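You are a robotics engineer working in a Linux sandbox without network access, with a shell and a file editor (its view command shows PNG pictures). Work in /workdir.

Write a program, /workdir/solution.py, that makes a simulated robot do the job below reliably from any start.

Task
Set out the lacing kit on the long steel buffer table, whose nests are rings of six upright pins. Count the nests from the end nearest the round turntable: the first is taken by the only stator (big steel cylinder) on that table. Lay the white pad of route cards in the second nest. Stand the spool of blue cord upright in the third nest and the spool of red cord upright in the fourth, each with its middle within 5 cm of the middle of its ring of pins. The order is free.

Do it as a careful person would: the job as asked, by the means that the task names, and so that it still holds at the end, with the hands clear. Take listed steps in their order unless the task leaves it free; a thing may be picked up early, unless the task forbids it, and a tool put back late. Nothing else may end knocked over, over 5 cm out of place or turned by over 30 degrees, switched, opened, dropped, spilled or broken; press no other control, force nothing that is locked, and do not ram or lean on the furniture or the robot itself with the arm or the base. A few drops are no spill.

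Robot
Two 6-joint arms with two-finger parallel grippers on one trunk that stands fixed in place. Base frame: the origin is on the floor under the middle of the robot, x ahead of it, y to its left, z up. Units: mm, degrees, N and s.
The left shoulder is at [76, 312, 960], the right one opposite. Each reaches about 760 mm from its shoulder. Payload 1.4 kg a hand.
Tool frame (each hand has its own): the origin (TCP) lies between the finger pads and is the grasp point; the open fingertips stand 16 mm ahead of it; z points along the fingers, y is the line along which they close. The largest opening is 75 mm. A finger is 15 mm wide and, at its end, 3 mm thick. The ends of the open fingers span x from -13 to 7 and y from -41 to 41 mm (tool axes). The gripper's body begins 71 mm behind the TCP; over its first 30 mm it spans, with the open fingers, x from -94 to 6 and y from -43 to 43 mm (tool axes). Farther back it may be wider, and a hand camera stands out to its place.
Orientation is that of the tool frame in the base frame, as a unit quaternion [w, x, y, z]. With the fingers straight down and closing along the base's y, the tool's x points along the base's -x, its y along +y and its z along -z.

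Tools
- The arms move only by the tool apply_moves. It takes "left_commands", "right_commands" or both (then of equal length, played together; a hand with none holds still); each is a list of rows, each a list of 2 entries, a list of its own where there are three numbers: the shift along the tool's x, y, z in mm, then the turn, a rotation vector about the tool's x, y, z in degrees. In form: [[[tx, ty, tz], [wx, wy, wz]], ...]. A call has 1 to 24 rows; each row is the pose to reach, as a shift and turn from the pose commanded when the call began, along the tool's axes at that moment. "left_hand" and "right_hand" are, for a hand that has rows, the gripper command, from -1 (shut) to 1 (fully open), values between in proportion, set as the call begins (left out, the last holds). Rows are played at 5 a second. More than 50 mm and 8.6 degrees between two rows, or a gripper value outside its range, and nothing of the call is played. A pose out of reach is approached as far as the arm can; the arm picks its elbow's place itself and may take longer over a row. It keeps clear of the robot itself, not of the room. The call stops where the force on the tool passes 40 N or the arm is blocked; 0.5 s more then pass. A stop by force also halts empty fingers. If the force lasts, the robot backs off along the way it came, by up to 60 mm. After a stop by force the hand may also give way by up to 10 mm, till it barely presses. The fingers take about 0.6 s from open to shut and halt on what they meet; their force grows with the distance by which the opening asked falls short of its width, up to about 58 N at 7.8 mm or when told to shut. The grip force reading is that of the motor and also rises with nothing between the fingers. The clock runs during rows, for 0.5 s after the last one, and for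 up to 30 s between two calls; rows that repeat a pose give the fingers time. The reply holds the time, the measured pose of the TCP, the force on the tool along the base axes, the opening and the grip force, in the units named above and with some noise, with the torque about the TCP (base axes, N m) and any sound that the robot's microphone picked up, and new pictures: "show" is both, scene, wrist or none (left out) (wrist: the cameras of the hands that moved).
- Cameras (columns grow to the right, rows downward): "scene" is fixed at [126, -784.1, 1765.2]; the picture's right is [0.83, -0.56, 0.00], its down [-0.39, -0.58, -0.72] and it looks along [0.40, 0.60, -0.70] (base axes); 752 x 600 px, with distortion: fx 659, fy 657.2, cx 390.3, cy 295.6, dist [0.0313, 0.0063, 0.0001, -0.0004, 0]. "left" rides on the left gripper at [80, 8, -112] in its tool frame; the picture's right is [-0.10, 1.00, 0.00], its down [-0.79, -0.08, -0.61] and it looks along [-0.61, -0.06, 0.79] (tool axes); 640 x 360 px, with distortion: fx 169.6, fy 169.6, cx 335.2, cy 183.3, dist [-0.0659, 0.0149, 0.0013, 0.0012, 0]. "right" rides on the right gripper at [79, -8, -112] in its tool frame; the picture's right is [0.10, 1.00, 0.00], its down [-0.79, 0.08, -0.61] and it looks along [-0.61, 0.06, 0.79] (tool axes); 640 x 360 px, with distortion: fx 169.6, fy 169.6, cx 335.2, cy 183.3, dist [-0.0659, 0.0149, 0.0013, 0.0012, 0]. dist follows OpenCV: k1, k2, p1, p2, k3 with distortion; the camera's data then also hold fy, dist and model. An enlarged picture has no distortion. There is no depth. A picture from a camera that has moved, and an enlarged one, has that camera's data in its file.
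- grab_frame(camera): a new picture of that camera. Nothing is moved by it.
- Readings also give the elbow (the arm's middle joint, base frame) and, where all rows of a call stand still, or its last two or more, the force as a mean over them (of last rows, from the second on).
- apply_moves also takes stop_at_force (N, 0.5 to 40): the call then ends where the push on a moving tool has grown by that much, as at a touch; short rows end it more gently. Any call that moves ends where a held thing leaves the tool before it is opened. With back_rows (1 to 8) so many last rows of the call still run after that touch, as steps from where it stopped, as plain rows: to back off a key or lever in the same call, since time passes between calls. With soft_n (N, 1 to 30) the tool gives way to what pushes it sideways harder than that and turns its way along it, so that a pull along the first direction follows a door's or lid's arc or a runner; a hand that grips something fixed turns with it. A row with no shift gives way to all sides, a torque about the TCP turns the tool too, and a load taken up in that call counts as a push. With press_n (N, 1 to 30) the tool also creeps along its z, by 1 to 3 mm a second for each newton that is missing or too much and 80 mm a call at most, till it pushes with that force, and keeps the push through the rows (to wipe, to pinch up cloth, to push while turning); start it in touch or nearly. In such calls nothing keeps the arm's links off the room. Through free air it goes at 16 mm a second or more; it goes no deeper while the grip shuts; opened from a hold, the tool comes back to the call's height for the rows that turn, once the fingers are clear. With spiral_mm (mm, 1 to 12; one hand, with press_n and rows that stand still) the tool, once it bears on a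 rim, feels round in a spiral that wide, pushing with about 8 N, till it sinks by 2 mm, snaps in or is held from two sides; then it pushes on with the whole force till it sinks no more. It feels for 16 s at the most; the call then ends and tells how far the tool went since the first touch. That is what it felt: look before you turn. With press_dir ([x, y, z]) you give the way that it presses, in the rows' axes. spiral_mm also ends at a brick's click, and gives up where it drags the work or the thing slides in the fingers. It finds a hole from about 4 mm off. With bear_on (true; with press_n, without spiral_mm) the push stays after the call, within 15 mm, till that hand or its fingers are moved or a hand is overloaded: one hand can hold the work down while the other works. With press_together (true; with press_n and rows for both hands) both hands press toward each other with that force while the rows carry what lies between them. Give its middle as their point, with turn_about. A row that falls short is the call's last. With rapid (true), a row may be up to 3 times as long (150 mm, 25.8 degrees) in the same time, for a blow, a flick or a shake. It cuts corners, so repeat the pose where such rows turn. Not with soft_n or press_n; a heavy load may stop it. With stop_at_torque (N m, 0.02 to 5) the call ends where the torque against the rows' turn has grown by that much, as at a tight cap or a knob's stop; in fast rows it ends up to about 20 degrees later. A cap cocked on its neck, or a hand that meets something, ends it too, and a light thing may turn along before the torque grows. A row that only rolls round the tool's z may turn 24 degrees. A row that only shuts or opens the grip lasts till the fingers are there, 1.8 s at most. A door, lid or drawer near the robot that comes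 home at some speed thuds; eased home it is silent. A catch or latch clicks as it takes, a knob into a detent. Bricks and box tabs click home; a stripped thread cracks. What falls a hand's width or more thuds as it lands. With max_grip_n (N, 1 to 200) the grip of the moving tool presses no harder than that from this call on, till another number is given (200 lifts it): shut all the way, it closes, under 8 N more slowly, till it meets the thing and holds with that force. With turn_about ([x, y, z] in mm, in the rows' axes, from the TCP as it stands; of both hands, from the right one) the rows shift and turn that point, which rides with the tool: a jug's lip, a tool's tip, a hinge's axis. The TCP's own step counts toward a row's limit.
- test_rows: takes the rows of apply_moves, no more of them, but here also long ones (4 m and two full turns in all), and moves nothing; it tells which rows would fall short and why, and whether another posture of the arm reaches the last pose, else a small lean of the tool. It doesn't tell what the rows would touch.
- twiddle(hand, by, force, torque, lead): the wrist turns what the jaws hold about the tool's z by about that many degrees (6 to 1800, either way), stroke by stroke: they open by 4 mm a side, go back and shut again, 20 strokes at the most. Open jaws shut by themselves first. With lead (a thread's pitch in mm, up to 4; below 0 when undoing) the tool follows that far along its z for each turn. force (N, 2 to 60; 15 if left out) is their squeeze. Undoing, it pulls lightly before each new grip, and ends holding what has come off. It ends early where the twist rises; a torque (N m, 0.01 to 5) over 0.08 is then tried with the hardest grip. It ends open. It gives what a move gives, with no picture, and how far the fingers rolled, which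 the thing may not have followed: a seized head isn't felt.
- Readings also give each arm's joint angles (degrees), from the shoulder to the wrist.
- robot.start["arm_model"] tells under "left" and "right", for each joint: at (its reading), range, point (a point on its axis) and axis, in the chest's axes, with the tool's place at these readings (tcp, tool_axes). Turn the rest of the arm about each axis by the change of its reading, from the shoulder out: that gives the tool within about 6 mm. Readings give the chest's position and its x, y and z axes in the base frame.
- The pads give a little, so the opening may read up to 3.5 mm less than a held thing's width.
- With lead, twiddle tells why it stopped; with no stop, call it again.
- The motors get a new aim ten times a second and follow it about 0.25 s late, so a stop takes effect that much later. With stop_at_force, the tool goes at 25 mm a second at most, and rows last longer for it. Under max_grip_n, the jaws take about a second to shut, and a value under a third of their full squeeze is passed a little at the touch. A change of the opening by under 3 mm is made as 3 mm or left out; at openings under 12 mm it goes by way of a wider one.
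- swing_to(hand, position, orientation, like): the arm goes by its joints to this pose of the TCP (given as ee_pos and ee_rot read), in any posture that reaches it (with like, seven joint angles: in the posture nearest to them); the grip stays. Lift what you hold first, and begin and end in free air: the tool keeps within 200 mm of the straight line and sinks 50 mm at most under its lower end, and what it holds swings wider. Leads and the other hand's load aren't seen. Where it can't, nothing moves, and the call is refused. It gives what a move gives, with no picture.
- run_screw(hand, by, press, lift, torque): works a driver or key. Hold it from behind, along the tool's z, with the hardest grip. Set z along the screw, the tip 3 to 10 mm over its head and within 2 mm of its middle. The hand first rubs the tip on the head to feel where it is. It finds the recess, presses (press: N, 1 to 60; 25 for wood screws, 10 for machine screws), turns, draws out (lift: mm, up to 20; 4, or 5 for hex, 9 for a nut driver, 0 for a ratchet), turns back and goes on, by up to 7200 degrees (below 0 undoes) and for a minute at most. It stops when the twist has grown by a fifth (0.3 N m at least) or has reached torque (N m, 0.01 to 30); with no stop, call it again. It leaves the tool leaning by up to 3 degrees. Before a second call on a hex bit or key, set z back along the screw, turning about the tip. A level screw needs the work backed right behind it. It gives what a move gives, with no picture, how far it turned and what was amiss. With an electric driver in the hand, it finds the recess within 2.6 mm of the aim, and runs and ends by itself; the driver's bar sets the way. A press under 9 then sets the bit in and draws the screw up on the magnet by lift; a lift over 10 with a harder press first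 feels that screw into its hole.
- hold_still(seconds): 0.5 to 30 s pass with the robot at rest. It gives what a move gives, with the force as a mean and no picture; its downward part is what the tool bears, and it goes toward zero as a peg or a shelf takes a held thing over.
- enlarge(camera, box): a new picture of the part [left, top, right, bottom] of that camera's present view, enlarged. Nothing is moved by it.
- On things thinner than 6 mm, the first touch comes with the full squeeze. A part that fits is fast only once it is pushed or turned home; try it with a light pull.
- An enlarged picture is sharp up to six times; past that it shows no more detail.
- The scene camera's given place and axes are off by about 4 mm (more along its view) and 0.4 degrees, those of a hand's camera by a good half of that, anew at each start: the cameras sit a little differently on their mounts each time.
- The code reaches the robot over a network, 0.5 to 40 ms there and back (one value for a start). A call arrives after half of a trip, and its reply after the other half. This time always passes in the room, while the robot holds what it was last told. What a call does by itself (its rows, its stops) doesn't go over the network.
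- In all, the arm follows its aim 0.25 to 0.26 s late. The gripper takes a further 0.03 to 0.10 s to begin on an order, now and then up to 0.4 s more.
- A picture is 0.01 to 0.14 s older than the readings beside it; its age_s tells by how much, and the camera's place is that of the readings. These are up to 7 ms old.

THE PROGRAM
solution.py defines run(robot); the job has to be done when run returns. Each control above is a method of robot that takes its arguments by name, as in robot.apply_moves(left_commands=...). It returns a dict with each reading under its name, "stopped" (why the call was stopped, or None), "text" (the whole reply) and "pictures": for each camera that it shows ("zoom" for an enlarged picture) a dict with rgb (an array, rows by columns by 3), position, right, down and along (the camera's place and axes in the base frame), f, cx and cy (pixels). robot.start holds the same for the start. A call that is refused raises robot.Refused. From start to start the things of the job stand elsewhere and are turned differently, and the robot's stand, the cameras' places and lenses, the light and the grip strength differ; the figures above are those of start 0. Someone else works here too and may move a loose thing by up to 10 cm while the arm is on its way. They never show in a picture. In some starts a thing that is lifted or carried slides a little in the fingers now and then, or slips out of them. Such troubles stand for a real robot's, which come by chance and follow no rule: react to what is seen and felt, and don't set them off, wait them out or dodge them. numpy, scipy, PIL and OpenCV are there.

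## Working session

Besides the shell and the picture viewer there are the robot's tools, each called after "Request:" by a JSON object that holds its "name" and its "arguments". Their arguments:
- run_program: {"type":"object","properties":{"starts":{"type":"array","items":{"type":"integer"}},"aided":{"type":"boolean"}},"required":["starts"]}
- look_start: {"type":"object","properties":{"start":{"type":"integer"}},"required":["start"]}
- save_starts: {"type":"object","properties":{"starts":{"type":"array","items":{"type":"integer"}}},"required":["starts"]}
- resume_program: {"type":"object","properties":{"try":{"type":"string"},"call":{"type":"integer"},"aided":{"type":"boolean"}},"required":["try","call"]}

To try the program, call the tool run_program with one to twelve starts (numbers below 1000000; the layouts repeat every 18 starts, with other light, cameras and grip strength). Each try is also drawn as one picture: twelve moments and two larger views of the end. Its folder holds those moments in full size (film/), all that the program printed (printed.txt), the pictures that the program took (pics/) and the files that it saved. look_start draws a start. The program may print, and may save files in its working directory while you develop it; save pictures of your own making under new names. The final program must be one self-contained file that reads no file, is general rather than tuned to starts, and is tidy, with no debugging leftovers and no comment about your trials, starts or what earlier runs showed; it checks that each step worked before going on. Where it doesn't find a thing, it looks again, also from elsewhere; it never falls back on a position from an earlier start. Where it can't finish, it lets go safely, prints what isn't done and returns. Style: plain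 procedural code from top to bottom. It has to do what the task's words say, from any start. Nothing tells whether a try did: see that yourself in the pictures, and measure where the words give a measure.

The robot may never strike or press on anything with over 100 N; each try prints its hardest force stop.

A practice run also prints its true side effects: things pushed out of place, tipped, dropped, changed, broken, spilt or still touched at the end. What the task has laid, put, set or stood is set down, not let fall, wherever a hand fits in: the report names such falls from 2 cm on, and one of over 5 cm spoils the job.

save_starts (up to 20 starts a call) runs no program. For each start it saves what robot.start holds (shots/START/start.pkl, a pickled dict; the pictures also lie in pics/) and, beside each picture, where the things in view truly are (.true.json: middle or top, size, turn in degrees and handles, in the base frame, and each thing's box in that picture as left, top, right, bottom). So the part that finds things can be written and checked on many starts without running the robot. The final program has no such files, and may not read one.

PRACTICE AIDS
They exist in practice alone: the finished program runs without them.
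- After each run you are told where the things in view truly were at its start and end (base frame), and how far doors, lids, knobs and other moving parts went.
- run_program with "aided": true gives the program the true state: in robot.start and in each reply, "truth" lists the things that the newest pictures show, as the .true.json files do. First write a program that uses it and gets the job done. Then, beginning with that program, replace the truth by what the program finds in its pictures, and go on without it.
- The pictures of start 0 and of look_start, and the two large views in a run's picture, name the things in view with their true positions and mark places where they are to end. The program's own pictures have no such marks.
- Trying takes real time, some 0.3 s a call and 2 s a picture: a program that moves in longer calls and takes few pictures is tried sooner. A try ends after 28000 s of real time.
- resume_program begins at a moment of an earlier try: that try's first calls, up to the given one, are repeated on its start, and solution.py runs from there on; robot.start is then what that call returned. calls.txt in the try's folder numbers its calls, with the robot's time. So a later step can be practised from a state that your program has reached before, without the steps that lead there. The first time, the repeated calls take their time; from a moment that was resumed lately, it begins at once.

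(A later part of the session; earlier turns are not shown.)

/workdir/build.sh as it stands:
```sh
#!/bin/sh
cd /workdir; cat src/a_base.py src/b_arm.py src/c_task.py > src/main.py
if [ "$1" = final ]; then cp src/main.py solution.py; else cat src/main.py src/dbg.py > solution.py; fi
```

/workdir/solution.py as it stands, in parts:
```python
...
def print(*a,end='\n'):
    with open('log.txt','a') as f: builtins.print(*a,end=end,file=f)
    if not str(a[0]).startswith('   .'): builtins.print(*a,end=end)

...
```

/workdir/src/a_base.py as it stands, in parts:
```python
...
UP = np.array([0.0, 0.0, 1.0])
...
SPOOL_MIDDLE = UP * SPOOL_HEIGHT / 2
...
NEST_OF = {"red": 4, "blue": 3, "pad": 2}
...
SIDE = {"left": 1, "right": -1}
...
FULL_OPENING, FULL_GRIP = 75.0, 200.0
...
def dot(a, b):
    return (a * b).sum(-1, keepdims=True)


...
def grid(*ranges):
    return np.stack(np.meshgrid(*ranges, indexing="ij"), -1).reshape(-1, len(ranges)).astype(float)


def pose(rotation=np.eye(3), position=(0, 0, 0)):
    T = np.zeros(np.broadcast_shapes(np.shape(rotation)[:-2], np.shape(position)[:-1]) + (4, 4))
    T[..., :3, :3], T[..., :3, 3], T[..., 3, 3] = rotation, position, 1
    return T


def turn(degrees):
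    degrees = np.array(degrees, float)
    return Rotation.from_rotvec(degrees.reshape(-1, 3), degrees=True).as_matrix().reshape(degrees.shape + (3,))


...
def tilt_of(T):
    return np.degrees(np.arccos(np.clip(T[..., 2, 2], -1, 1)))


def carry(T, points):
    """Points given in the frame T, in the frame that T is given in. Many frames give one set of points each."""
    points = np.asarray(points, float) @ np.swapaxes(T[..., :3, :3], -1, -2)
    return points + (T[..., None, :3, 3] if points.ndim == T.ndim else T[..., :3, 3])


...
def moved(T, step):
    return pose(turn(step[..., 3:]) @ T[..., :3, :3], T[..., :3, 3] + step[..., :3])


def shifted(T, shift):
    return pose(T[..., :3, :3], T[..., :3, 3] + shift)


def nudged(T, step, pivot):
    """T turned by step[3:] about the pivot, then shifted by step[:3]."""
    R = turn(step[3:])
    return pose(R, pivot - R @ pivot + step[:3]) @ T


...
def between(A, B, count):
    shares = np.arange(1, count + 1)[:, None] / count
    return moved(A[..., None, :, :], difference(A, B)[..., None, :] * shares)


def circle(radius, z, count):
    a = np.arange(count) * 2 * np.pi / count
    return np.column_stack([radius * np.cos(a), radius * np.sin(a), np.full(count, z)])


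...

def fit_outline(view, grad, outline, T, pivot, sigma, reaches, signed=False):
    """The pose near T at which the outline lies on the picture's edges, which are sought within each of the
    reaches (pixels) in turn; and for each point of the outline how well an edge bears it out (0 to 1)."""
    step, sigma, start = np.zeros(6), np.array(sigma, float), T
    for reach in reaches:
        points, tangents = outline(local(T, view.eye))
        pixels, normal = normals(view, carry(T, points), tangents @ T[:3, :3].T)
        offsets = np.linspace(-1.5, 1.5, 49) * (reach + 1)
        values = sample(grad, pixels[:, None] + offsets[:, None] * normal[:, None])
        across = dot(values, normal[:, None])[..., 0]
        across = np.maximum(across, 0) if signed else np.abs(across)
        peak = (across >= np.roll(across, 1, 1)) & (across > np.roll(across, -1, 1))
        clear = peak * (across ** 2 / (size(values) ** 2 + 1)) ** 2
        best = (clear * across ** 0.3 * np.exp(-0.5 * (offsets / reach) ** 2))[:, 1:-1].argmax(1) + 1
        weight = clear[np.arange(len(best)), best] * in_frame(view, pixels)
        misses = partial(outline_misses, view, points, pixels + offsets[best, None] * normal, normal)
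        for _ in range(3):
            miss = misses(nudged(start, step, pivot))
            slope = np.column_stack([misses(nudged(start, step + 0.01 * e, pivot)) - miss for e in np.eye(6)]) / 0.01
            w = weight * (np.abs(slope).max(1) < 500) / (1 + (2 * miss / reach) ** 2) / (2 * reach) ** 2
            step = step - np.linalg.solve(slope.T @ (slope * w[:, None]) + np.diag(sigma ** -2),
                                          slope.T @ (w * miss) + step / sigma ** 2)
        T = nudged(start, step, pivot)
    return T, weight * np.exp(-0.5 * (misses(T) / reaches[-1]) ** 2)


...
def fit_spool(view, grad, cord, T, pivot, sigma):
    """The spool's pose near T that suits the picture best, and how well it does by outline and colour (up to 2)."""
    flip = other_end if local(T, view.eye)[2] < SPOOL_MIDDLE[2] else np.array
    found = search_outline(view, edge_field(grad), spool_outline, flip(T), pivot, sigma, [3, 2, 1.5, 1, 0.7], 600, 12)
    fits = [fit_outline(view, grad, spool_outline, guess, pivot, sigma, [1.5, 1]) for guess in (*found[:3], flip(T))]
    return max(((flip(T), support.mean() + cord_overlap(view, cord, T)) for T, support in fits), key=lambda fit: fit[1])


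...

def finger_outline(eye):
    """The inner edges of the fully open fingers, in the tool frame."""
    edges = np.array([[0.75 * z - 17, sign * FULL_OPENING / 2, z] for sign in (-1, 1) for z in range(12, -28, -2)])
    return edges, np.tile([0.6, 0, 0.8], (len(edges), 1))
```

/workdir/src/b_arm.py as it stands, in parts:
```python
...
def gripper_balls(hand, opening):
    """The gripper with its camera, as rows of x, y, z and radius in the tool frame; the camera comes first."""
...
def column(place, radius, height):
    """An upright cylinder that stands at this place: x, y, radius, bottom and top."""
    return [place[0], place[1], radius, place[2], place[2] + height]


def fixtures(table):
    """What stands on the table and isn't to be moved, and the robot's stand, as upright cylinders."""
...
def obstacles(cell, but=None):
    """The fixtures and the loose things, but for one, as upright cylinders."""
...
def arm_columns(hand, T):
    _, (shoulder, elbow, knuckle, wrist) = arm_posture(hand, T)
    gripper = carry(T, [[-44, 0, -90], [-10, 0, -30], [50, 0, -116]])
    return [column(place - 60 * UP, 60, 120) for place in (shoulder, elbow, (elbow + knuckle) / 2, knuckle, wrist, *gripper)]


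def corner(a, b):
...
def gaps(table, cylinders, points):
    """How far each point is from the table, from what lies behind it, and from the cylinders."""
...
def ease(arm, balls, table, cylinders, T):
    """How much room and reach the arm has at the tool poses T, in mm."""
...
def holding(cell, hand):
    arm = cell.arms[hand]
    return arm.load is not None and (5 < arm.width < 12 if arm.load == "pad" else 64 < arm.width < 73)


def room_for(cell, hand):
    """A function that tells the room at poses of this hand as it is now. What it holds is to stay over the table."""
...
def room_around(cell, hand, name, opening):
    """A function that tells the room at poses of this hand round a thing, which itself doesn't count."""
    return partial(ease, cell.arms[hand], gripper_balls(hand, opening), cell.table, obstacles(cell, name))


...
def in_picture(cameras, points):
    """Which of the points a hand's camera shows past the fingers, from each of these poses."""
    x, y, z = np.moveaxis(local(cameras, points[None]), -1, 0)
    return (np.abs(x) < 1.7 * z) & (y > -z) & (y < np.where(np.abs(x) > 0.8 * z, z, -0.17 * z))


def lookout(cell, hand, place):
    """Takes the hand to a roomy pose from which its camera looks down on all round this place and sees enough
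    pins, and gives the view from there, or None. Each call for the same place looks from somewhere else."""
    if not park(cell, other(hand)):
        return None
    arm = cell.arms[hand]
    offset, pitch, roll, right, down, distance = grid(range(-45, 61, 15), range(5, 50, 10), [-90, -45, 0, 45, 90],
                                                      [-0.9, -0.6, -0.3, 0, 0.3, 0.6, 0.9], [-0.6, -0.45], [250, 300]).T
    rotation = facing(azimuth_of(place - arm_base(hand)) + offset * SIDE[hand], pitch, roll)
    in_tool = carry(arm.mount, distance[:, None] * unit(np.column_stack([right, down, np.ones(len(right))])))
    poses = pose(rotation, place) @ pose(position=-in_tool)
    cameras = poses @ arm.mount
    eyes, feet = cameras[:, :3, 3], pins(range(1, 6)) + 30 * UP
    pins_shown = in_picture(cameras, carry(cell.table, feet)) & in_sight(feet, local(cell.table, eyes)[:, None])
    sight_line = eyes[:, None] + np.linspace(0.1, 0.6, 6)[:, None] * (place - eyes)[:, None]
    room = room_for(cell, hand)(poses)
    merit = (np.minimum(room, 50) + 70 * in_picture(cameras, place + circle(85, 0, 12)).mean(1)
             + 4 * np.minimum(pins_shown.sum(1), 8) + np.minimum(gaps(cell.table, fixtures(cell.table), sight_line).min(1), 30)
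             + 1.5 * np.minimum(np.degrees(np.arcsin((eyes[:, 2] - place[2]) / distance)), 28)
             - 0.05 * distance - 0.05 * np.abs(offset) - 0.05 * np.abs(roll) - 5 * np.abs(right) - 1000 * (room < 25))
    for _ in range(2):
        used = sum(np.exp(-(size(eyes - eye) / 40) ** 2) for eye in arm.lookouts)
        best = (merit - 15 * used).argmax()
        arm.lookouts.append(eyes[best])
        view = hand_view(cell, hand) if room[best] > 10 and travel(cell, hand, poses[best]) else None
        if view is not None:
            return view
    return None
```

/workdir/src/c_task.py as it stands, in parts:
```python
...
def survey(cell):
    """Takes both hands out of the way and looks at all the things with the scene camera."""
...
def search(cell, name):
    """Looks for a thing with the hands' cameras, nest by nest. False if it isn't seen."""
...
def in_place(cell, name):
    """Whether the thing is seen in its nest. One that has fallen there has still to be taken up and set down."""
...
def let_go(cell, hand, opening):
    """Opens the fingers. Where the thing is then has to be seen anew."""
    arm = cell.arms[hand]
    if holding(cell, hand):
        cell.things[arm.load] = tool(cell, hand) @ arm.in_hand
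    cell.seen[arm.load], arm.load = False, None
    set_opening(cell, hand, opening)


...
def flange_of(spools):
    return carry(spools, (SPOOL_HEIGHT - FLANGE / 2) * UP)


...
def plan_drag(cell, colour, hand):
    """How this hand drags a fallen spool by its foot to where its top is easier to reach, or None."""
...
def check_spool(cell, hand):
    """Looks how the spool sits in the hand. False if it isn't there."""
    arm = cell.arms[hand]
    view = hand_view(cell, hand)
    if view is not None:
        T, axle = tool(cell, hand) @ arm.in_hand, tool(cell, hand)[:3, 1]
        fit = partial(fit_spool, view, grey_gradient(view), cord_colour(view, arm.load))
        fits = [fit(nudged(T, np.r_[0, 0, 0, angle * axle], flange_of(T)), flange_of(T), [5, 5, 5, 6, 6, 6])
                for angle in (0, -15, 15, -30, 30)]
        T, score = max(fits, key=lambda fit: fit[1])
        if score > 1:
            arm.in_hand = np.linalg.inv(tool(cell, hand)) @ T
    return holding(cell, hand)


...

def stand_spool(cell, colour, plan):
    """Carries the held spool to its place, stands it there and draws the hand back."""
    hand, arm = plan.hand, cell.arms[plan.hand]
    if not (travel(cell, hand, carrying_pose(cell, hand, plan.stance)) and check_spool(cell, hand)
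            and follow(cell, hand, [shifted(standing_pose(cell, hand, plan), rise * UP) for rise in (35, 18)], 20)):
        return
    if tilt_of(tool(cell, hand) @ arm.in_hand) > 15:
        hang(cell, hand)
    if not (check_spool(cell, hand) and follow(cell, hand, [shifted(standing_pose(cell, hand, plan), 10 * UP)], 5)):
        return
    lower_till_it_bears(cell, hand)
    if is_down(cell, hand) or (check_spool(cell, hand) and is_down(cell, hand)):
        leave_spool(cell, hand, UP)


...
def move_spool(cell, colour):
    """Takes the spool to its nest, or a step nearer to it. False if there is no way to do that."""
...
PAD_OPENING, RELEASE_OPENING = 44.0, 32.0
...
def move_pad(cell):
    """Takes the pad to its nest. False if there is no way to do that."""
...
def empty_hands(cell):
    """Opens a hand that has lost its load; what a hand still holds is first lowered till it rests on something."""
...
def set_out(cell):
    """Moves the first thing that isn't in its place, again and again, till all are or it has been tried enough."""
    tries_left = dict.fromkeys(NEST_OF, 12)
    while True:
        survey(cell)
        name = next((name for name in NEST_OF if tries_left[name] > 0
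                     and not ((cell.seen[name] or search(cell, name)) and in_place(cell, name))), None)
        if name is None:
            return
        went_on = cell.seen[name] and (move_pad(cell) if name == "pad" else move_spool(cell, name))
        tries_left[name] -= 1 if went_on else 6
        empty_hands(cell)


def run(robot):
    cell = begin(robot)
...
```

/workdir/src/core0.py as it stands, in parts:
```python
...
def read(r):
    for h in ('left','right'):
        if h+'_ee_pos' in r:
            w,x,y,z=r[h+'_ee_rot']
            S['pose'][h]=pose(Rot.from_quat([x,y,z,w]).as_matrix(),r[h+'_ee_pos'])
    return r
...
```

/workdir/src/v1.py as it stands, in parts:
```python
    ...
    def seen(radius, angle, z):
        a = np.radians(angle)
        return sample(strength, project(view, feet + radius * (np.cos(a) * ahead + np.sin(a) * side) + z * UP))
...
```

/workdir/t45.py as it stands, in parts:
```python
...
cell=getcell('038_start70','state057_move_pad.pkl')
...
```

```bash
cd /workdir; python - <<'EOF'
import re
def sub(f,a,b):
    s=open(f).read();assert s.count(a)==1,(f,a,s.count(a));open(f,'w').write(s.replace(a,b))
A,B,C='src/a_base.py','src/b_arm.py','src/c_task.py'
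sub(C,'''    """Looks how the spool sits in the hand. False if it isn't there."""''','''    """Looks how the spool sits in the hand, where it may have swung or slid down. False if it isn't there."""''')
sub(C,'''        fits = [fit(nudged(T, np.r_[0, 0, 0, angle * axle], flange_of(T)), flange_of(T), [5, 5, 5, 6, 6, 6])
                for angle in (0, -15, 15, -30, 30)]
        T, score = max(fits, key=lambda fit: fit[1])
''','''        guesses = [nudged(T, np.r_[-slide * UP, angle * axle], flange_of(T))
                   for slide, angle in grid([0, 20], range(-30, 31, 15))]
        T, score = max((fit(T, flange_of(T), [5, 5, 5, 6, 6, 6]) for T in guesses), key=lambda fit: fit[1])
''')
sub(C,'''        if holding(cell, hand):
            stand_spool(cell, colour, plan)''','''        if holding(cell, hand) and check_spool(cell, hand):
            stand_spool(cell, colour, plan)''')
sub(C,'''    """Moves the first thing that isn't in its place, again and again, till all are or it has been tried enough."""
    tries_left = dict.fromkeys(NEST_OF, 12)
    while True:
        survey(cell)
        name = next((name for name in NEST_OF if tries_left[name] > 0
                     and not ((cell.seen[name] or search(cell, name)) and in_place(cell, name))), None)
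        if name is None:
            return
        went_on = cell.seen[name] and (move_pad(cell) if name == "pad" else move_spool(cell, name))
        tries_left[name] -= 1 if went_on else 6
        empty_hands(cell)
''','''    """Moves the first thing that isn't in its place, again and again, till all are or it has been tried enough.
    A thing that twice can't be found or moved waits till another one has been moved."""
    tried, stuck = [], []
    while True:
        survey(cell)
        name = next((name for name in NEST_OF if tried.count(name) < 12 and stuck.count(name) < 2
                     and not ((cell.seen[name] or search(cell, name)) and in_place(cell, name))), None)
        if name is None:
            return
        went_on = cell.seen[name] and (move_pad(cell) if name == "pad" else move_spool(cell, name))
        tried.append(name)
        stuck = [] if went_on else stuck + [name]
        empty_hands(cell)
''')
sub(A,'''pivot, sigma, reaches, signed=False):''','''pivot, sigma, reaches):''')
sub(A,'''        across = dot(values, normal[:, None])[..., 0]
        across = np.maximum(across, 0) if signed else np.abs(across)
''','''        across = np.abs(dot(values, normal[:, None])[..., 0])
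''')
EOF
grep -n signed src/[abc]_*.py; ./build.sh final; awk 'length>120{print FILENAME":"FNR": "length": "$0}' src/[abc]_*.py; python -m pyflakes solution.py 2>&1 | head; python - <<'EOF'
import ast,re
s=open('/workdir/solution.py').read();t=ast.parse(s)
names=[n.name for n in t.body if isinstance(n,ast.FunctionDef)]+[x.id for n in t.body if isinstance(n,ast.Assign) for tt in n.targets for x in ast.walk(tt) if isinstance(x,ast.Name)]
for n in names:
    if len(re.findall(r'\b'+n+r'\b',s))<2: print('unused',n)
for f in t.body:
    if isinstance(f,ast.FunctionDef):
        st={x.id for x in ast.walk(f) if isinstance(x,ast.Name) and isinstance(x.ctx,ast.Store)}|{a.arg for a in f.args.args}
        ld={x.id for x in ast.walk(f) if isinstance(x,ast.Name) and isinstance(x.ctx,ast.Load)}
        if st-ld-{'_'}: print(f.name,st-ld)
        if st&set(names): print('shadow',f.name,st&set(names))
EOF
```

```text
src/a_base.py:252: 123:         tried = carry(pose(turn(steps[:, 3:] * sigma[3:]), pivot + steps[:, :3] * sigma[:3]), (points[some] - pivot)[None])
src/a_base.py:439: 125:     return ((cord * mask).sum() + 0.002 * reach ** 2) / (np.maximum(cord ** 2 * about, mask).sum() + 0.004 * reach ** 2 + 20)
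src/a_base.py:477: 124:         T, fit = fit_spool(view, grad, cord, last, carry(last, SPOOL_MIDDLE), flat if abs(tilt_of(last) - 90) < 3 else free)
src/b_arm.py:63: 121:     stand = [column([-60, y, 0], 190, 915) for y in (-300, 0, 300)] + [column([60, y, 0], 50, 1000) for y in (-300, 300)]
src/b_arm.py:85: 125:     return [column(place - 60 * UP, 60, 120) for place in (shoulder, elbow, (elbow + knuckle) / 2, knuckle, wrist, *gripper)]
src/b_arm.py:353: 127:              + 4 * np.minimum(pins_shown.sum(1), 8) + np.minimum(gaps(cell.table, fixtures(cell.table), sight_line).min(1), 30)
src/c_task.py:251: 121:     drag = max(filter(None, (plan_drag(cell, colour, hand) for hand in SIDE)), key=lambda plan: plan.merit, default=None)
src/c_task.py:358: 121:     room = room_around(cell, hand, cell.arms[hand].load, FULL_OPENING)(np.stack([poses, shifted(poses, 35 * UP)])).min(0)
src/c_task.py:450: 125:     room = ease(cell.arms[hand], gripper_balls(hand, RELEASE_OPENING), shifted(cell.table, -20 * UP), obstacles(cell, "pad"),
src/c_task.py:451: 121:                 np.concatenate([steps[:, :1], between(steps[:, :-1], steps[:, 1:], 2).reshape(len(steps), -1, 4, 4)], 1))
python3.13: No module named pyflakes
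unused run
finger_outline {'eye'}
stand_spool {'colour'}
```

```bash
cd /workdir; python - <<'EOF'
def sub(f,a,b):
    s=open(f).read();assert s.count(a)==1,(f,a,s.count(a));open(f,'w').write(s.replace(a,b))
A,B,C='src/a_base.py','src/b_arm.py','src/c_task.py'
sub(A,'''        tried = carry(pose(turn(steps[:, 3:] * sigma[3:]), pivot + steps[:, :3] * sigma[:3]), (points[some] - pivot)[None])
''','''        frames = pose(turn(steps[:, 3:] * sigma[3:]), pivot + steps[:, :3] * sigma[:3])
        tried = carry(frames, (points[some] - pivot)[None])
''')
sub(A,'''    return ((cord * mask).sum() + 0.002 * reach ** 2) / (np.maximum(cord ** 2 * about, mask).sum() + 0.004 * reach ** 2 + 20)
''','''    both, either = (cord * mask).sum(), np.maximum(cord ** 2 * about, mask).sum()
    return (both + 0.002 * reach ** 2) / (either + 0.004 * reach ** 2 + 20)
''')
sub(A,'''        T, fit = fit_spool(view, grad, cord, last, carry(last, SPOOL_MIDDLE), flat if abs(tilt_of(last) - 90) < 3 else free)
''','''        lying = abs(tilt_of(last) - 90) < 3
        T, fit = fit_spool(view, grad, cord, last, carry(last, SPOOL_MIDDLE), flat if lying else free)
''')
sub(B,'''    stand = [column([-60, y, 0], 190, 915) for y in (-300, 0, 300)] + [column([60, y, 0], 50, 1000) for y in (-300, 300)]
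''','''    stand = [column([-60, y, 0], 190, 915) for y in (-300, 0, 300)]
    stand += [column([60, y, 0], 50, 1000) for y in (-300, 300)]
''')
sub(B,'''    gripper = carry(T, [[-44, 0, -90], [-10, 0, -30], [50, 0, -116]])
    return [column(place - 60 * UP, 60, 120) for place in (shoulder, elbow, (elbow + knuckle) / 2, knuckle, wrist, *gripper)]
''','''    gripper = carry(T, [[-44, 0, -90], [-10, 0, -30], [50, 0, -116]])
    places = shoulder, elbow, (elbow + knuckle) / 2, knuckle, wrist, *gripper
    return [column(place - 60 * UP, 60, 120) for place in places]
''')
sub(B,'''    room = room_for(cell, hand)(poses)
    merit = (np.minimum(room, 50) + 70 * in_picture(cameras, place + circle(85, 0, 12)).mean(1)
             + 4 * np.minimum(pins_shown.sum(1), 8) + np.minimum(gaps(cell.table, fixtures(cell.table), sight_line).min(1), 30)
''','''    clear_sight = gaps(cell.table, fixtures(cell.table), sight_line).min(1)
    room = room_for(cell, hand)(poses)
    merit = (np.minimum(room, 50) + 70 * in_picture(cameras, place + circle(85, 0, 12)).mean(1)
             + 4 * np.minimum(pins_shown.sum(1), 8) + np.minimum(clear_sight, 30)
''')
sub(C,'''    drag = max(filter(None, (plan_drag(cell, colour, hand) for hand in SIDE)), key=lambda plan: plan.merit, default=None)
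''','''    drags = filter(None, (plan_drag(cell, colour, hand) for hand in SIDE))
    drag = max(drags, key=lambda plan: plan.merit, default=None)
''')
sub(C,'''    room = room_around(cell, hand, cell.arms[hand].load, FULL_OPENING)(np.stack([poses, shifted(poses, 35 * UP)])).min(0)
''','''    room_at = room_around(cell, hand, cell.arms[hand].load, FULL_OPENING)
    room = np.minimum(room_at(poses), room_at(shifted(poses, 35 * UP)))
''')
sub(C,'''    room = ease(cell.arms[hand], gripper_balls(hand, RELEASE_OPENING), shifted(cell.table, -20 * UP), obstacles(cell, "pad"),
                np.concatenate([steps[:, :1], between(steps[:, :-1], steps[:, 1:], 2).reshape(len(steps), -1, 4, 4)], 1))
''','''    ways = np.concatenate([steps[:, :1], between(steps[:, :-1], steps[:, 1:], 2).reshape(len(steps), -1, 4, 4)], 1)
    room = ease(cell.arms[hand], gripper_balls(hand, RELEASE_OPENING), shifted(cell.table, -20 * UP),
                obstacles(cell, "pad"), ways)
''')
sub(C,'def stand_spool(cell, colour, plan):','def stand_spool(cell, plan):')
sub(C,'stand_spool(cell, colour, plan)','stand_spool(cell, plan)')
sub(A,'''def finger_outline(eye):
    """The inner edges of the fully open fingers, in the tool frame."""''','''def finger_outline(eye):
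    """The inner edges of the fully open fingers, in the tool frame; they are the same for any eye."""''')
EOF
./build.sh final; awk 'length>120{print FILENAME":"FNR": "length}' src/[abc]_*.py; ./build.sh; python -c "exec(open('solution.py').read())"
```

```text
(no output)
```

Request:
{"name": "run_program", "arguments": {"starts": [84,85,86,87,88,89,90,91,92,93,94,95]}}

```text
start 84: the program ran to its end; ended at 218 s after 118 calls; force stops 0; side effects: none; picture: runs/048_start84/film.png
truly, at the start (base frame, mm): lacing cord spool middle [527.0, -126.0, 1039.0], turned -2.0 degrees; buffer table fourth nest top [532.0, -500.0, 1000.0], turned 90.0 degrees; lacing cord spool middle [547.0, 134.0, 1039.0], turned -3.0 degrees; buffer table third nest top [532.0, -195.0, 1000.0], turned 90.0 degrees; pad of route cards middle [530.0, 350.0, 1210.0], turned 90.0 degrees; buffer table second nest top [532.0, 110.0, 1000.0], turned 90.0 degrees; stator middle [532.0, 415.0, 1152.0], turned 78.0 degrees; lacing cord spool middle [532.0, -707.0, 1039.0], turned 90.0 degrees
truly, at the end (base frame, mm): lacing cord spool middle [537.0, -502.0, 1039.0], turned -10.0 degrees; buffer table fourth nest top [532.0, -500.0, 1000.0], turned 90.0 degrees; lacing cord spool middle [537.0, -196.0, 1039.0], turned -40.0 degrees; buffer table third nest top [532.0, -195.0, 1000.0], turned 90.0 degrees; pad of route cards middle [545.0, 98.0, 1005.0], turned 46.0 degrees; buffer table second nest top [532.0, 110.0, 1000.0], turned 90.0 degrees; stator middle [532.0, 415.0, 1152.0], turned 78.0 degrees; lacing cord spool middle [532.0, -707.0, 1039.0], turned 90.0 degrees
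The right hand takes the red spool from [ 530. -133.] to [ 534. -507.]
The left hand takes the blue spool from [553. 128.] to [477. 128.]
The right hand takes the blue spool from [483. 129.] to [ 536. -202.]
The left hand takes the pad from [ 536.  343. 1210.]
The red spool is in nest 4
The blue spool is in nest 3
The pad is in nest 2

start 85: the program ran to its end; ended at 218 s after 118 calls; force stops 0; side effects: none; picture: runs/048_start85/film.png
truly, at the start (base frame, mm): lacing cord spool middle [701.0, -153.0, 1039.0], turned -65.0 degrees; buffer table fourth nest top [632.0, -500.0, 1000.0], turned 90.0 degrees; lacing cord spool middle [640.0, 84.0, 1039.0], turned -68.0 degrees; buffer table third nest top [632.0, -195.0, 1000.0], turned 90.0 degrees; pad of route cards middle [630.0, 350.0, 1210.0], turned 90.0 degrees; buffer table second nest top [632.0, 110.0, 1000.0], turned 90.0 degrees; stator middle [632.0, 415.0, 1152.0], turned 78.0 degrees
truly, at the end (base frame, mm): lacing cord spool middle [634.0, -501.0, 1039.0], turned -88.0 degrees; buffer table fourth nest top [632.0, -500.0, 1000.0], turned 90.0 degrees; lacing cord spool middle [643.0, -194.0, 1039.0], turned -48.0 degrees; buffer table third nest top [632.0, -195.0, 1000.0], turned 90.0 degrees; pad of route cards middle [632.0, 112.0, 1005.0], turned 40.0 degrees; buffer table second nest top [632.0, 110.0, 1000.0], turned 90.0 degrees; stator middle [632.0, 415.0, 1152.0], turned 78.0 degrees
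The right hand takes the red spool from [ 697. -149.] to [ 607. -496.]
The red spool isn't where it was
The right hand takes the red spool from [ 650. -219.] to [ 631. -496.]
The left hand takes the blue spool from [636.  88.] to [568. 133.]
The right hand takes the blue spool from [568. 131.] to [ 630. -191.]
The left hand takes the pad from [ 625.  353. 1210.]
The red spool is in nest 4
The blue spool is in nest 3
The pad is in nest 2

start 86: the program ran to its end; ended at 210 s after 109 calls; force stops 0; side effects: none; picture: runs/048_start86/film.png
truly, at the start (base frame, mm): lacing cord spool middle [526.0, -194.0, 1039.0], turned -4.0 degrees; buffer table fourth nest top [532.0, -500.0, 1000.0], turned 90.0 degrees; lacing cord spool middle [630.0, 89.0, 1039.0], turned -169.0 degrees; buffer table third nest top [532.0, -195.0, 1000.0], turned 90.0 degrees; pad of route cards middle [530.0, 350.0, 1210.0], turned 90.0 degrees; buffer table second nest top [532.0, 110.0, 1000.0], turned 90.0 degrees; stator middle [532.0, 415.0, 1152.0], turned 78.0 degrees
truly, at the end (base frame, mm): lacing cord spool middle [538.0, -502.0, 1039.0], turned -40.0 degrees; buffer table fourth nest top [532.0, -500.0, 1000.0], turned 90.0 degrees; lacing cord spool middle [536.0, -197.0, 1039.0], turned 158.0 degrees; buffer table third nest top [532.0, -195.0, 1000.0], turned 90.0 degrees; pad of route cards middle [537.0, 107.0, 1005.0], turned 43.0 degrees; buffer table second nest top [532.0, 110.0, 1000.0], turned 90.0 degrees; stator middle [532.0, 415.0, 1152.0], turned 78.0 degrees; lacing cord spool middle [532.0, -748.0, 1039.0], turned 90.0 degrees
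The right hand takes the red spool from [ 526. -197.] to [ 533. -503.]
The left hand takes the blue spool from [629.  87.] to [472. 131.]
The left camera can't make out the table
The right hand takes the blue spool from [480. 132.] to [ 532. -198.]
The right camera can't make out the table
The left hand takes the pad from [ 530.  348. 1209.]
The red spool is in nest 4
The blue spool is in nest 3
The pad is in nest 2

start 87: the program ran to its end; ended at 197 s after 99 calls; force stops 0; side effects: none; picture: runs/048_start87/film.png
truly, at the start (base frame, mm): lacing cord spool middle [499.0, -251.0, 1039.0], turned -169.0 degrees; buffer table fourth nest top [482.0, -550.0, 1000.0], turned 90.0 degrees; lacing cord spool middle [443.0, 75.0, 1039.0], turned -44.0 degrees; buffer table third nest top [482.0, -245.0, 1000.0], turned 90.0 degrees; pad of route cards middle [480.0, 300.0, 1210.0], turned 90.0 degrees; buffer table second nest top [482.0, 60.0, 1000.0], turned 90.0 degrees; stator middle [482.0, 365.0, 1152.0], turned 78.0 degrees; lacing cord spool middle [482.0, -815.0, 1039.0], turned 90.0 degrees; short-lead varnished stator middle [8.0, 817.0, 948.0], turned -84.0 degrees
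truly, at the end (base frame, mm): lacing cord spool middle [487.0, -554.0, 1039.0], turned -169.0 degrees; buffer table fourth nest top [482.0, -550.0, 1000.0], turned 90.0 degrees; lacing cord spool middle [491.0, -246.0, 1039.0], turned -60.0 degrees; buffer table third nest top [482.0, -245.0, 1000.0], turned 90.0 degrees; pad of route cards middle [485.0, 50.0, 1005.0], turned 39.0 degrees; buffer table second nest top [482.0, 60.0, 1000.0], turned 90.0 degrees; stator middle [482.0, 365.0, 1152.0], turned 78.0 degrees; lacing cord spool middle [482.0, -815.0, 1039.0], turned 90.0 degrees; short-lead varnished stator middle [8.0, 817.0, 948.0], turned -84.0 degrees
The right hand takes the red spool from [ 496. -254.] to [ 479. -553.]
The right hand takes the blue spool from [440.  71.] to [ 479. -248.]
The blue spool isn't where it was
The right hand takes the blue spool from [517.   7.] to [ 479. -248.]
The left hand takes the pad from [ 480.  296. 1209.]
The left camera can't make out the table
The left camera can't make out the table
The red spool is in nest 4
The blue spool is in nest 3
The pad is in nest 2

start 88: the program ran to its end; ended at 168 s after 88 calls; force stops 0; side effects: none; picture: runs/048_start88/film.png
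truly, at the start (base frame, mm): lacing cord spool middle [473.0, -68.0, 1039.0], turned 104.0 degrees; buffer table fourth nest top [532.0, -400.0, 1000.0], turned 90.0 degrees; lacing cord spool middle [590.0, 223.0, 1039.0], turned 110.0 degrees; buffer table third nest top [532.0, -95.0, 1000.0], turned 90.0 degrees; pad of route cards middle [530.0, 450.0, 1210.0], turned 90.0 degrees; buffer table second nest top [532.0, 210.0, 1000.0], turned 90.0 degrees; stator middle [532.0, 515.0, 1152.0], turned 78.0 degrees
truly, at the end (base frame, mm): lacing cord spool middle [534.0, -399.0, 1039.0], turned 51.0 degrees; buffer table fourth nest top [532.0, -400.0, 1000.0], turned 90.0 degrees; lacing cord spool middle [536.0, -100.0, 1039.0], turned 91.0 degrees; buffer table third nest top [532.0, -95.0, 1000.0], turned 90.0 degrees; pad of route cards middle [545.0, 204.0, 1005.0], turned 49.0 degrees; buffer table second nest top [532.0, 210.0, 1000.0], turned 90.0 degrees; stator middle [532.0, 515.0, 1152.0], turned 78.0 degrees; lacing cord spool middle [532.0, -748.0, 1039.0], turned 90.0 degrees
The right hand takes the red spool from [476. -71.] to [ 535. -403.]
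The left hand takes the blue spool from [592. 220.] to [535. -98.]
The left camera can't make out the table
The left hand takes the pad from [ 534.  446. 1209.]
The red spool is in nest 4
The blue spool is in nest 3
The pad is in nest 2

start 89: the program ran to its end; ended at 167 s after 89 calls; force stops 0; side effects: none; picture: runs/048_start89/film.png
truly, at the start (base frame, mm): lacing cord spool middle [564.0, -130.0, 1039.0], turned -143.0 degrees; buffer table fourth nest top [532.0, -500.0, 1000.0], turned 90.0 degrees; lacing cord spool middle [559.0, 55.0, 1039.0], turned 105.0 degrees; pad of route cards middle [530.0, 350.0, 1210.0], turned 90.0 degrees; buffer table second nest top [532.0, 110.0, 1000.0], turned 90.0 degrees; stator middle [532.0, 415.0, 1152.0], turned 78.0 degrees; short-lead varnished stator middle [58.0, 867.0, 948.0], turned -84.0 degrees
truly, at the end (base frame, mm): lacing cord spool middle [532.0, -499.0, 1039.0], turned 157.0 degrees; buffer table fourth nest top [532.0, -500.0, 1000.0], turned 90.0 degrees; lacing cord spool middle [537.0, -193.0, 1039.0], turned 52.0 degrees; buffer table third nest top [532.0, -195.0, 1000.0], turned 90.0 degrees; pad of route cards middle [524.0, 123.0, 1005.0], turned 28.0 degrees; buffer table second nest top [532.0, 110.0, 1000.0], turned 90.0 degrees; stator middle [532.0, 415.0, 1152.0], turned 78.0 degrees
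The right hand takes the red spool from [ 567. -133.] to [ 534. -504.]
The right hand takes the blue spool from [562.  53.] to [ 534. -199.]
The left hand takes the pad from [ 533.  347. 1210.]
The red spool is in nest 4
The blue spool is in nest 3
The pad is in nest 2

start 90: the program ran to its end; ended at 235 s after 128 calls; force stops 0; side effects: none; picture: runs/048_start90/film.png
truly, at the start (base frame, mm): lacing cord spool middle [545.0, -128.0, 1039.0], turned -82.0 degrees; buffer table fourth nest top [532.0, -500.0, 1000.0], turned 90.0 degrees; lacing cord spool middle [626.0, 90.0, 1039.0], turned 172.0 degrees; buffer table third nest top [532.0, -195.0, 1000.0], turned 90.0 degrees; pad of route cards middle [530.0, 350.0, 1210.0], turned 90.0 degrees; buffer table second nest top [532.0, 110.0, 1000.0], turned 90.0 degrees; stator middle [532.0, 415.0, 1152.0], turned 78.0 degrees
truly, at the end (base frame, mm): lacing cord spool middle [537.0, -501.0, 1039.0], turned -112.0 degrees; buffer table fourth nest top [532.0, -500.0, 1000.0], turned 90.0 degrees; lacing cord spool middle [536.0, -194.0, 1039.0], turned 136.0 degrees; buffer table third nest top [532.0, -195.0, 1000.0], turned 90.0 degrees; pad of route cards middle [541.0, 103.0, 1005.0], turned 34.0 degrees; buffer table second nest top [532.0, 110.0, 1000.0], turned 90.0 degrees; stator middle [532.0, 415.0, 1152.0], turned 78.0 degrees; short-lead varnished stator middle [58.0, 867.0, 948.0], turned -84.0 degrees
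The right hand takes the red spool from [ 550. -131.] to [ 538. -503.]
The left hand takes the blue spool from [630.  88.] to [476. 132.]
The blue spool isn't where it was
The left hand takes the blue spool from [551. 133.] to [476. 132.]
The right hand takes the blue spool from [480. 130.] to [ 537. -198.]
The left hand takes the pad from [ 534.  348. 1210.]
The red spool is in nest 4
The blue spool is in nest 3
The pad is in nest 2

start 91: the program ran to its end; ended at 240 s after 132 calls; force stops 0; side effects: none; picture: runs/048_start91/film.png
truly, at the start (base frame, mm): lacing cord spool middle [510.0, -248.0, 1039.0], turned -72.0 degrees; buffer table fourth nest top [532.0, -500.0, 1000.0], turned 90.0 degrees; lacing cord spool middle [604.0, 123.0, 1039.0], turned -48.0 degrees; buffer table third nest top [532.0, -195.0, 1000.0], turned 90.0 degrees; pad of route cards middle [530.0, 350.0, 1210.0], turned 90.0 degrees; buffer table second nest top [532.0, 110.0, 1000.0], turned 90.0 degrees; stator middle [532.0, 415.0, 1152.0], turned 78.0 degrees
truly, at the end (base frame, mm): lacing cord spool middle [539.0, -504.0, 1039.0], turned -149.0 degrees; buffer table fourth nest top [532.0, -500.0, 1000.0], turned 90.0 degrees; lacing cord spool middle [535.0, -194.0, 1039.0], turned -148.0 degrees; buffer table third nest top [532.0, -195.0, 1000.0], turned 90.0 degrees; pad of route cards middle [541.0, 91.0, 1005.0], turned 37.0 degrees; buffer table second nest top [532.0, 110.0, 1000.0], turned 90.0 degrees; stator middle [532.0, 415.0, 1152.0], turned 78.0 degrees
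The right hand takes the red spool from [ 504. -249.] to [ 525. -501.]
The left hand takes the blue spool from [599. 122.] to [467. 128.]
The blue spool isn't where it was
The left hand takes the blue spool from [566. 167.] to [467. 128.]
The left camera can't make out the table
The right hand takes the blue spool from [474. 127.] to [ 526. -196.]
The left hand takes the pad from [ 527.  350. 1209.]
The red spool is in nest 4
The blue spool is in nest 3
The pad is in nest 2

start 92: the program ran to its end; ended at 218 s after 114 calls; force stops 0; side effects: none; picture: runs/048_start92/film.png
truly, at the start (base frame, mm): lacing cord spool middle [534.0, -169.0, 1039.0], turned 105.0 degrees; buffer table fourth nest top [532.0, -500.0, 1000.0], turned 90.0 degrees; lacing cord spool middle [568.0, 101.0, 1039.0], turned -127.0 degrees; buffer table third nest top [532.0, -195.0, 1000.0], turned 90.0 degrees; pad of route cards middle [530.0, 350.0, 1210.0], turned 90.0 degrees; buffer table second nest top [532.0, 110.0, 1000.0], turned 90.0 degrees; stator middle [532.0, 415.0, 1152.0], turned 78.0 degrees; lacing cord spool middle [532.0, -709.0, 1039.0], turned 90.0 degrees
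truly, at the end (base frame, mm): lacing cord spool middle [537.0, -503.0, 1039.0], turned 91.0 degrees; buffer table fourth nest top [532.0, -500.0, 1000.0], turned 90.0 degrees; lacing cord spool middle [536.0, -196.0, 1039.0], turned -167.0 degrees; buffer table third nest top [532.0, -195.0, 1000.0], turned 90.0 degrees; pad of route cards middle [544.0, 98.0, 1005.0], turned 43.0 degrees; buffer table second nest top [532.0, 110.0, 1000.0], turned 90.0 degrees; stator middle [532.0, 415.0, 1152.0], turned 78.0 degrees; lacing cord spool middle [532.0, -709.0, 1039.0], turned 90.0 degrees
The right hand takes the red spool from [ 539. -170.] to [ 537. -501.]
The left hand takes the blue spool from [572.  99.] to [474. 132.]
The right hand takes the blue spool from [478. 132.] to [ 536. -197.]
The left hand takes the pad from [ 529.  348. 1210.]
The red spool is in nest 4
The blue spool is in nest 3
The pad is in nest 2

start 93: the program ran to its end; ended at 169 s after 89 calls; force stops 0; side effects: none; picture: runs/048_start93/film.png
truly, at the start (base frame, mm): lacing cord spool middle [544.0, -220.0, 1039.0], turned 93.0 degrees; buffer table fourth nest top [532.0, -500.0, 1000.0], turned 90.0 degrees; lacing cord spool middle [562.0, 81.0, 1039.0], turned 5.0 degrees; buffer table third nest top [532.0, -195.0, 1000.0], turned 90.0 degrees; pad of route cards middle [530.0, 350.0, 1210.0], turned 90.0 degrees; buffer table second nest top [532.0, 110.0, 1000.0], turned 90.0 degrees; stator middle [532.0, 415.0, 1152.0], turned 78.0 degrees
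truly, at the end (base frame, mm): lacing cord spool middle [536.0, -501.0, 1039.0], turned 60.0 degrees; buffer table fourth nest top [532.0, -500.0, 1000.0], turned 90.0 degrees; lacing cord spool middle [537.0, -192.0, 1039.0], turned -17.0 degrees; buffer table third nest top [532.0, -195.0, 1000.0], turned 90.0 degrees; pad of route cards middle [540.0, 101.0, 1005.0], turned 28.0 degrees; buffer table second nest top [532.0, 110.0, 1000.0], turned 90.0 degrees; stator middle [532.0, 415.0, 1152.0], turned 78.0 degrees; lacing cord spool middle [532.0, -759.0, 1039.0], turned 90.0 degrees
The right hand takes the red spool from [ 538. -221.] to [ 525. -501.]
The right hand takes the blue spool from [558.  82.] to [ 527. -196.]
The left hand takes the pad from [ 528.  350. 1210.]
The red spool is in nest 4
The blue spool is in nest 3
The pad is in nest 2

start 94: the program ran to its end; ended at 234 s after 118 calls; force stops 0; side effects: none; picture: runs/048_start94/film.png
truly, at the start (base frame, mm): lacing cord spool middle [598.0, -143.0, 1039.0], turned -17.0 degrees; buffer table fourth nest top [532.0, -500.0, 1000.0], turned 90.0 degrees; lacing cord spool middle [538.0, 117.0, 1039.0], turned -174.0 degrees; buffer table third nest top [532.0, -195.0, 1000.0], turned 90.0 degrees; pad of route cards middle [530.0, 350.0, 1210.0], turned 90.0 degrees; buffer table second nest top [532.0, 110.0, 1000.0], turned 90.0 degrees; stator middle [532.0, 415.0, 1152.0], turned 78.0 degrees; lacing cord spool middle [532.0, -714.0, 1039.0], turned 90.0 degrees
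truly, at the end (base frame, mm): lacing cord spool middle [537.0, -503.0, 1039.0], turned -32.0 degrees; buffer table fourth nest top [532.0, -500.0, 1000.0], turned 90.0 degrees; lacing cord spool middle [535.0, -194.0, 1039.0], turned 136.0 degrees; buffer table third nest top [532.0, -195.0, 1000.0], turned 90.0 degrees; pad of route cards middle [540.0, 102.0, 1005.0], turned 42.0 degrees; buffer table second nest top [532.0, 110.0, 1000.0], turned 90.0 degrees; stator middle [532.0, 415.0, 1152.0], turned 78.0 degrees; lacing cord spool middle [532.0, -714.0, 1039.0], turned 90.0 degrees
The right hand takes the red spool from [ 598. -139.] to [ 532. -497.]
The right camera can't make out the table
The left hand takes the blue spool from [536. 121.] to [471. 130.]
The right hand takes the blue spool from [473. 127.] to [ 531. -192.]
The left hand takes the pad from [ 529.  354. 1209.]
The red spool is in nest 4
The blue spool is in nest 3
The pad is in nest 2

start 95: the program ran to its end; ended at 163 s after 82 calls; force stops 0; side effects: none; picture: runs/048_start95/film.png
truly, at the start (base frame, mm): lacing cord spool middle [482.0, -224.0, 1039.0], turned -110.0 degrees; buffer table fourth nest top [532.0, -500.0, 1000.0], turned 90.0 degrees; lacing cord spool middle [480.0, 93.0, 1039.0], turned -116.0 degrees; buffer table third nest top [532.0, -195.0, 1000.0], turned 90.0 degrees; pad of route cards middle [530.0, 350.0, 1210.0], turned 90.0 degrees; buffer table second nest top [532.0, 110.0, 1000.0], turned 90.0 degrees; stator middle [532.0, 415.0, 1152.0], turned 78.0 degrees; lacing cord spool middle [532.0, -714.0, 1039.0], turned 90.0 degrees
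truly, at the end (base frame, mm): lacing cord spool middle [531.0, -500.0, 1039.0], turned -144.0 degrees; buffer table fourth nest top [532.0, -500.0, 1000.0], turned 90.0 degrees; lacing cord spool middle [536.0, -193.0, 1039.0], turned -163.0 degrees; buffer table third nest top [532.0, -195.0, 1000.0], turned 90.0 degrees; pad of route cards middle [542.0, 99.0, 1005.0], turned 30.0 degrees; buffer table second nest top [532.0, 110.0, 1000.0], turned 90.0 degrees; stator middle [532.0, 415.0, 1152.0], turned 78.0 degrees; lacing cord spool middle [532.0, -714.0, 1039.0], turned 90.0 degrees
The right hand takes the red spool from [ 469. -216.] to [ 522. -492.]
The right hand takes the blue spool from [465.  99.] to [ 520. -187.]
The left hand takes the pad from [ 513.  359. 1209.]
The red spool is in nest 4
The blue spool is in nest 3
The pad is in nest 2
```

```bash
cd /workdir; cat > t59.py <<'EOF'
import re,glob,numpy as np,sys
np.set_printoptions(suppress=True,precision=1,linewidth=200)
for f in sorted(glob.glob(f'runs/{sys.argv[1]}_*/log.txt')):
    L=open(f).read().split('\n');last={}
    V=[]
    for i,m in enumerate(L):
        g=re.search(r'view(\d+) +\. hand_view (\w+) (\w+) tool \[(.*?)\] off \[(.*?)\] tw \[(.*?)\] w ([\d.]+)',m)
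        if g and g[3]=='True': V.append((g[2],int(g[1]),np.array(g[4].split(),float),np.r_[np.array(g[5].split(),float),np.array(g[6].split(),float)],float(g[7])))
    for h in ('left','right'):
        W=[v for v in V if v[0]==h]
        for a,b,c in zip(W,W[1:],W[2:]):
            d1,d2=b[3]-a[3],b[3]-c[3]
            d=np.where(d1*d2>0,np.minimum(abs(d1),abs(d2)),0)
            if d[:3].max()>5 or d[3:].max()>1.5: print(f[5:17],h,b[1],b[2],'w',b[4],d)
EOF
python t59.py 048; grep -h "SETTLE FAILED\|no free way\|stopped" runs/048_*/log.txt; grep -n "can't make" -B3 -A3 runs/048_start87/log.txt | cut -c1-200; grep -h check_spool runs/048_*/log.txt | sed 's/.*flange//' | awk '{print}' | python -c "
import sys,re,numpy as np
R=[]
for l in sys.stdin:
    m=re.match(r' \[(.*?)\] \[(.*?)\] tilt (\d+)',l);R.append([*map(float,m[1].split()),float(m[2].split()[2]),int(m[3])])
R=np.array(R);print(len(R));print(np.percentile(R,[0,5,25,50,75,95,100],axis=0).round(1))"
```

```text
134-   . find pad None rel None
135-   . plan_route z 1172 1249 ends 117 53 least 47
136-   . follow left True go [ 124.7 -240.9  236.5  -32.6  -38.5  -39.1] miss [ 0.4  0.8 -0.9  0.1  0.1  0.2] slack 38
137:The left camera can't make out the table
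138-   . view023   . hand_view left False tool [ 358.5  266.  1370.1] off [-3.5 -3.  -3.7] tw [-0.4 -0.3 -1.8] w 31.5
139-   . plan_route z 1359 1349 ends 54 52 least 52
140-   . follow left True go [ 72.3 -14.3 -32.1  -0.1  -0.1  14.9] miss [-4.7  1.8  1.9  0.2 -0.2 -0.3] slack 51
141:The left camera can't make out the table
142-   . view024   . hand_view left False tool [ 426.1  253.5 1339.8] off [-3.5 -3.  -3.7] tw [-0.4 -0.3 -1.8] w 31.5
143-   . plan_route z 1272 1205 ends 52 55 least 42
144-   . follow left True go [  27.9 -108.2 -200.5   49.6   30.2  -54.4] miss [ 1.6  1.2  1.3 -0.5 -0.3  0.4] slack 26
93
[[-1.9100e+01 -2.9000e+00 -1.7800e+01  1.0020e+03  0.0000e+00]
 [-1.8400e+01 -1.1000e+00 -1.5800e+01  1.0045e+03  1.0000e+00]
 [-1.6400e+01 -2.0000e-01 -1.2500e+01  1.0126e+03  1.0000e+00]
 [-1.3700e+01  2.0000e-01 -1.1400e+01  1.0707e+03  2.0000e+00]
 [-8.8000e+00  7.0000e-01 -9.4000e+00  1.0805e+03  3.0000e+00]
 [-2.1000e+00  1.9000e+00 -4.0000e+00  1.0862e+03  7.0000e+00]
 [ 7.0000e+00  2.5000e+00  4.6000e+00  1.1003e+03  8.0000e+00]]
```

```bash
cd /workdir; sed -n 118,160p runs/048_start87/log.txt | cut -c1-200; ls runs/048_start87/pics | tail -12; grep -c "find pad None" runs/04[678]_*/log.txt | grep -v ":0"
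```

```text
   . follow left True go [-1.4  0.6  5.6 -0.  -0.7  0.1] miss [ 1.  -0.7 -4.6  0.1  0.8 -0.1] slack 29
   . lay_pad at call 77
   . plan_route z 1289 1212 ends -2 37 least 5
   . follow left True go [ -28.1 -191.   -81.8   22.8   44.6  -52.5] miss [ 1.1 -0.9  3.2  0.3 -0.1  0.4] slack 27
   . view020   . hand_view left True tool [ 417.2   43.  1147.9] off [-4.3 -4.8 -3.8] tw [-0.4  0.  -1.6] w 8.7
   . follow left True go [ -0.3   1.5 -30.   -1.   -0.3  -0.5] miss [-0.7 -1.1 -3.   0.7  0.8 -0.1] slack 36
   . lower_till_it_bears at [ 426.    38.1 1070.3] low -2.1 w 8.7
   . view021   . hand_view left True tool [ 427.    38.7 1071.1] off [-3.4 -3.7 -3.4] tw [-0.3 -0.2 -1.6] w 8.7
   . follow left True go [-40.   51.9 -24.8   1.2   2.5   0.1] miss [-4.7  3.1 -9.1  0.9  1.7 -0. ] slack 52
   . follow left True go [-13.9   5.9  80.8  -0.9  -1.7   0. ] miss [-1.9  1.2 -8.3  0.8  1.8 -0.1] slack 37
   . view022   . hand_view left True tool [ 363.1  104.  1100.2] off [-3.5 -3.  -3.7] tw [-0.4 -0.3 -1.8] w 31.5
   . find pad [ 482.6   48.1 1004.5] tilt 0 yaw 39 rel [ 2.6 -8.6  4.5]
   . plan_route z 1110 1120 ends 42 118 least 43
   . follow left True go [-128.1  402.4   30.3   54.2   -4.9   26.5] miss [-0.2 -0.3  3.4  0.3  0.4 -0.2] slack 44
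   . find red [ 482.8 -558.   999.9] tilt 0 yaw 0 rel [ 3.8 -4.7 -0.1]
   . find blue [ 487.9 -249.9 1000. ] tilt 0 yaw -0 rel [ 8.4 -1.5 -0. ]
   . find pad None rel None
   . plan_route z 1172 1249 ends 117 53 least 47
   . follow left True go [ 124.7 -240.9  236.5  -32.6  -38.5  -39.1] miss [ 0.4  0.8 -0.9  0.1  0.1  0.2] slack 38
The left camera can't make out the table
   . view023   . hand_view left False tool [ 358.5  266.  1370.1] off [-3.5 -3.  -3.7] tw [-0.4 -0.3 -1.8] w 31.5
   . plan_route z 1359 1349 ends 54 52 least 52
   . follow left True go [ 72.3 -14.3 -32.1  -0.1  -0.1  14.9] miss [-4.7  1.8  1.9  0.2 -0.2 -0.3] slack 51
The left camera can't make out the table
   . view024   . hand_view left False tool [ 426.1  253.5 1339.8] off [-3.5 -3.  -3.7] tw [-0.4 -0.3 -1.8] w 31.5
   . plan_route z 1272 1205 ends 52 55 least 42
   . follow left True go [  27.9 -108.2 -200.5   49.6   30.2  -54.4] miss [ 1.6  1.2  1.3 -0.5 -0.3  0.4] slack 26
   . view025   . hand_view left True tool [ 454.7  145.5 1139.8] off [-4.7 -3.5 -2.9] tw [-0.7 -0.4 -2. ] w 31.5
   . find pad [ 482.1   48.1 1003.8] tilt 0 yaw 39 rel [ 2.1 -8.5  3.8]
   . plan_route z 1178 1210 ends 54 118 least 35
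   . follow left True go [-220.5  360.6  -10.2    3.1  -15.3   79. ] miss [ 2.   1.3  2.9  0.2  0.5 -0.5] slack 44
The red spool is in nest 4
The blue spool is in nest 3
The pad is in nest 2
109_left.json
109_left.png
114_left.json
114_left.png
116_scene.json
116_scene.png
118_left.json
118_left.png
120_left.json
120_left.png
123_left.json
123_left.png
runs/046_start82/log.txt:1
runs/048_start87/log.txt:1
runs/048_start94/log.txt:1
```

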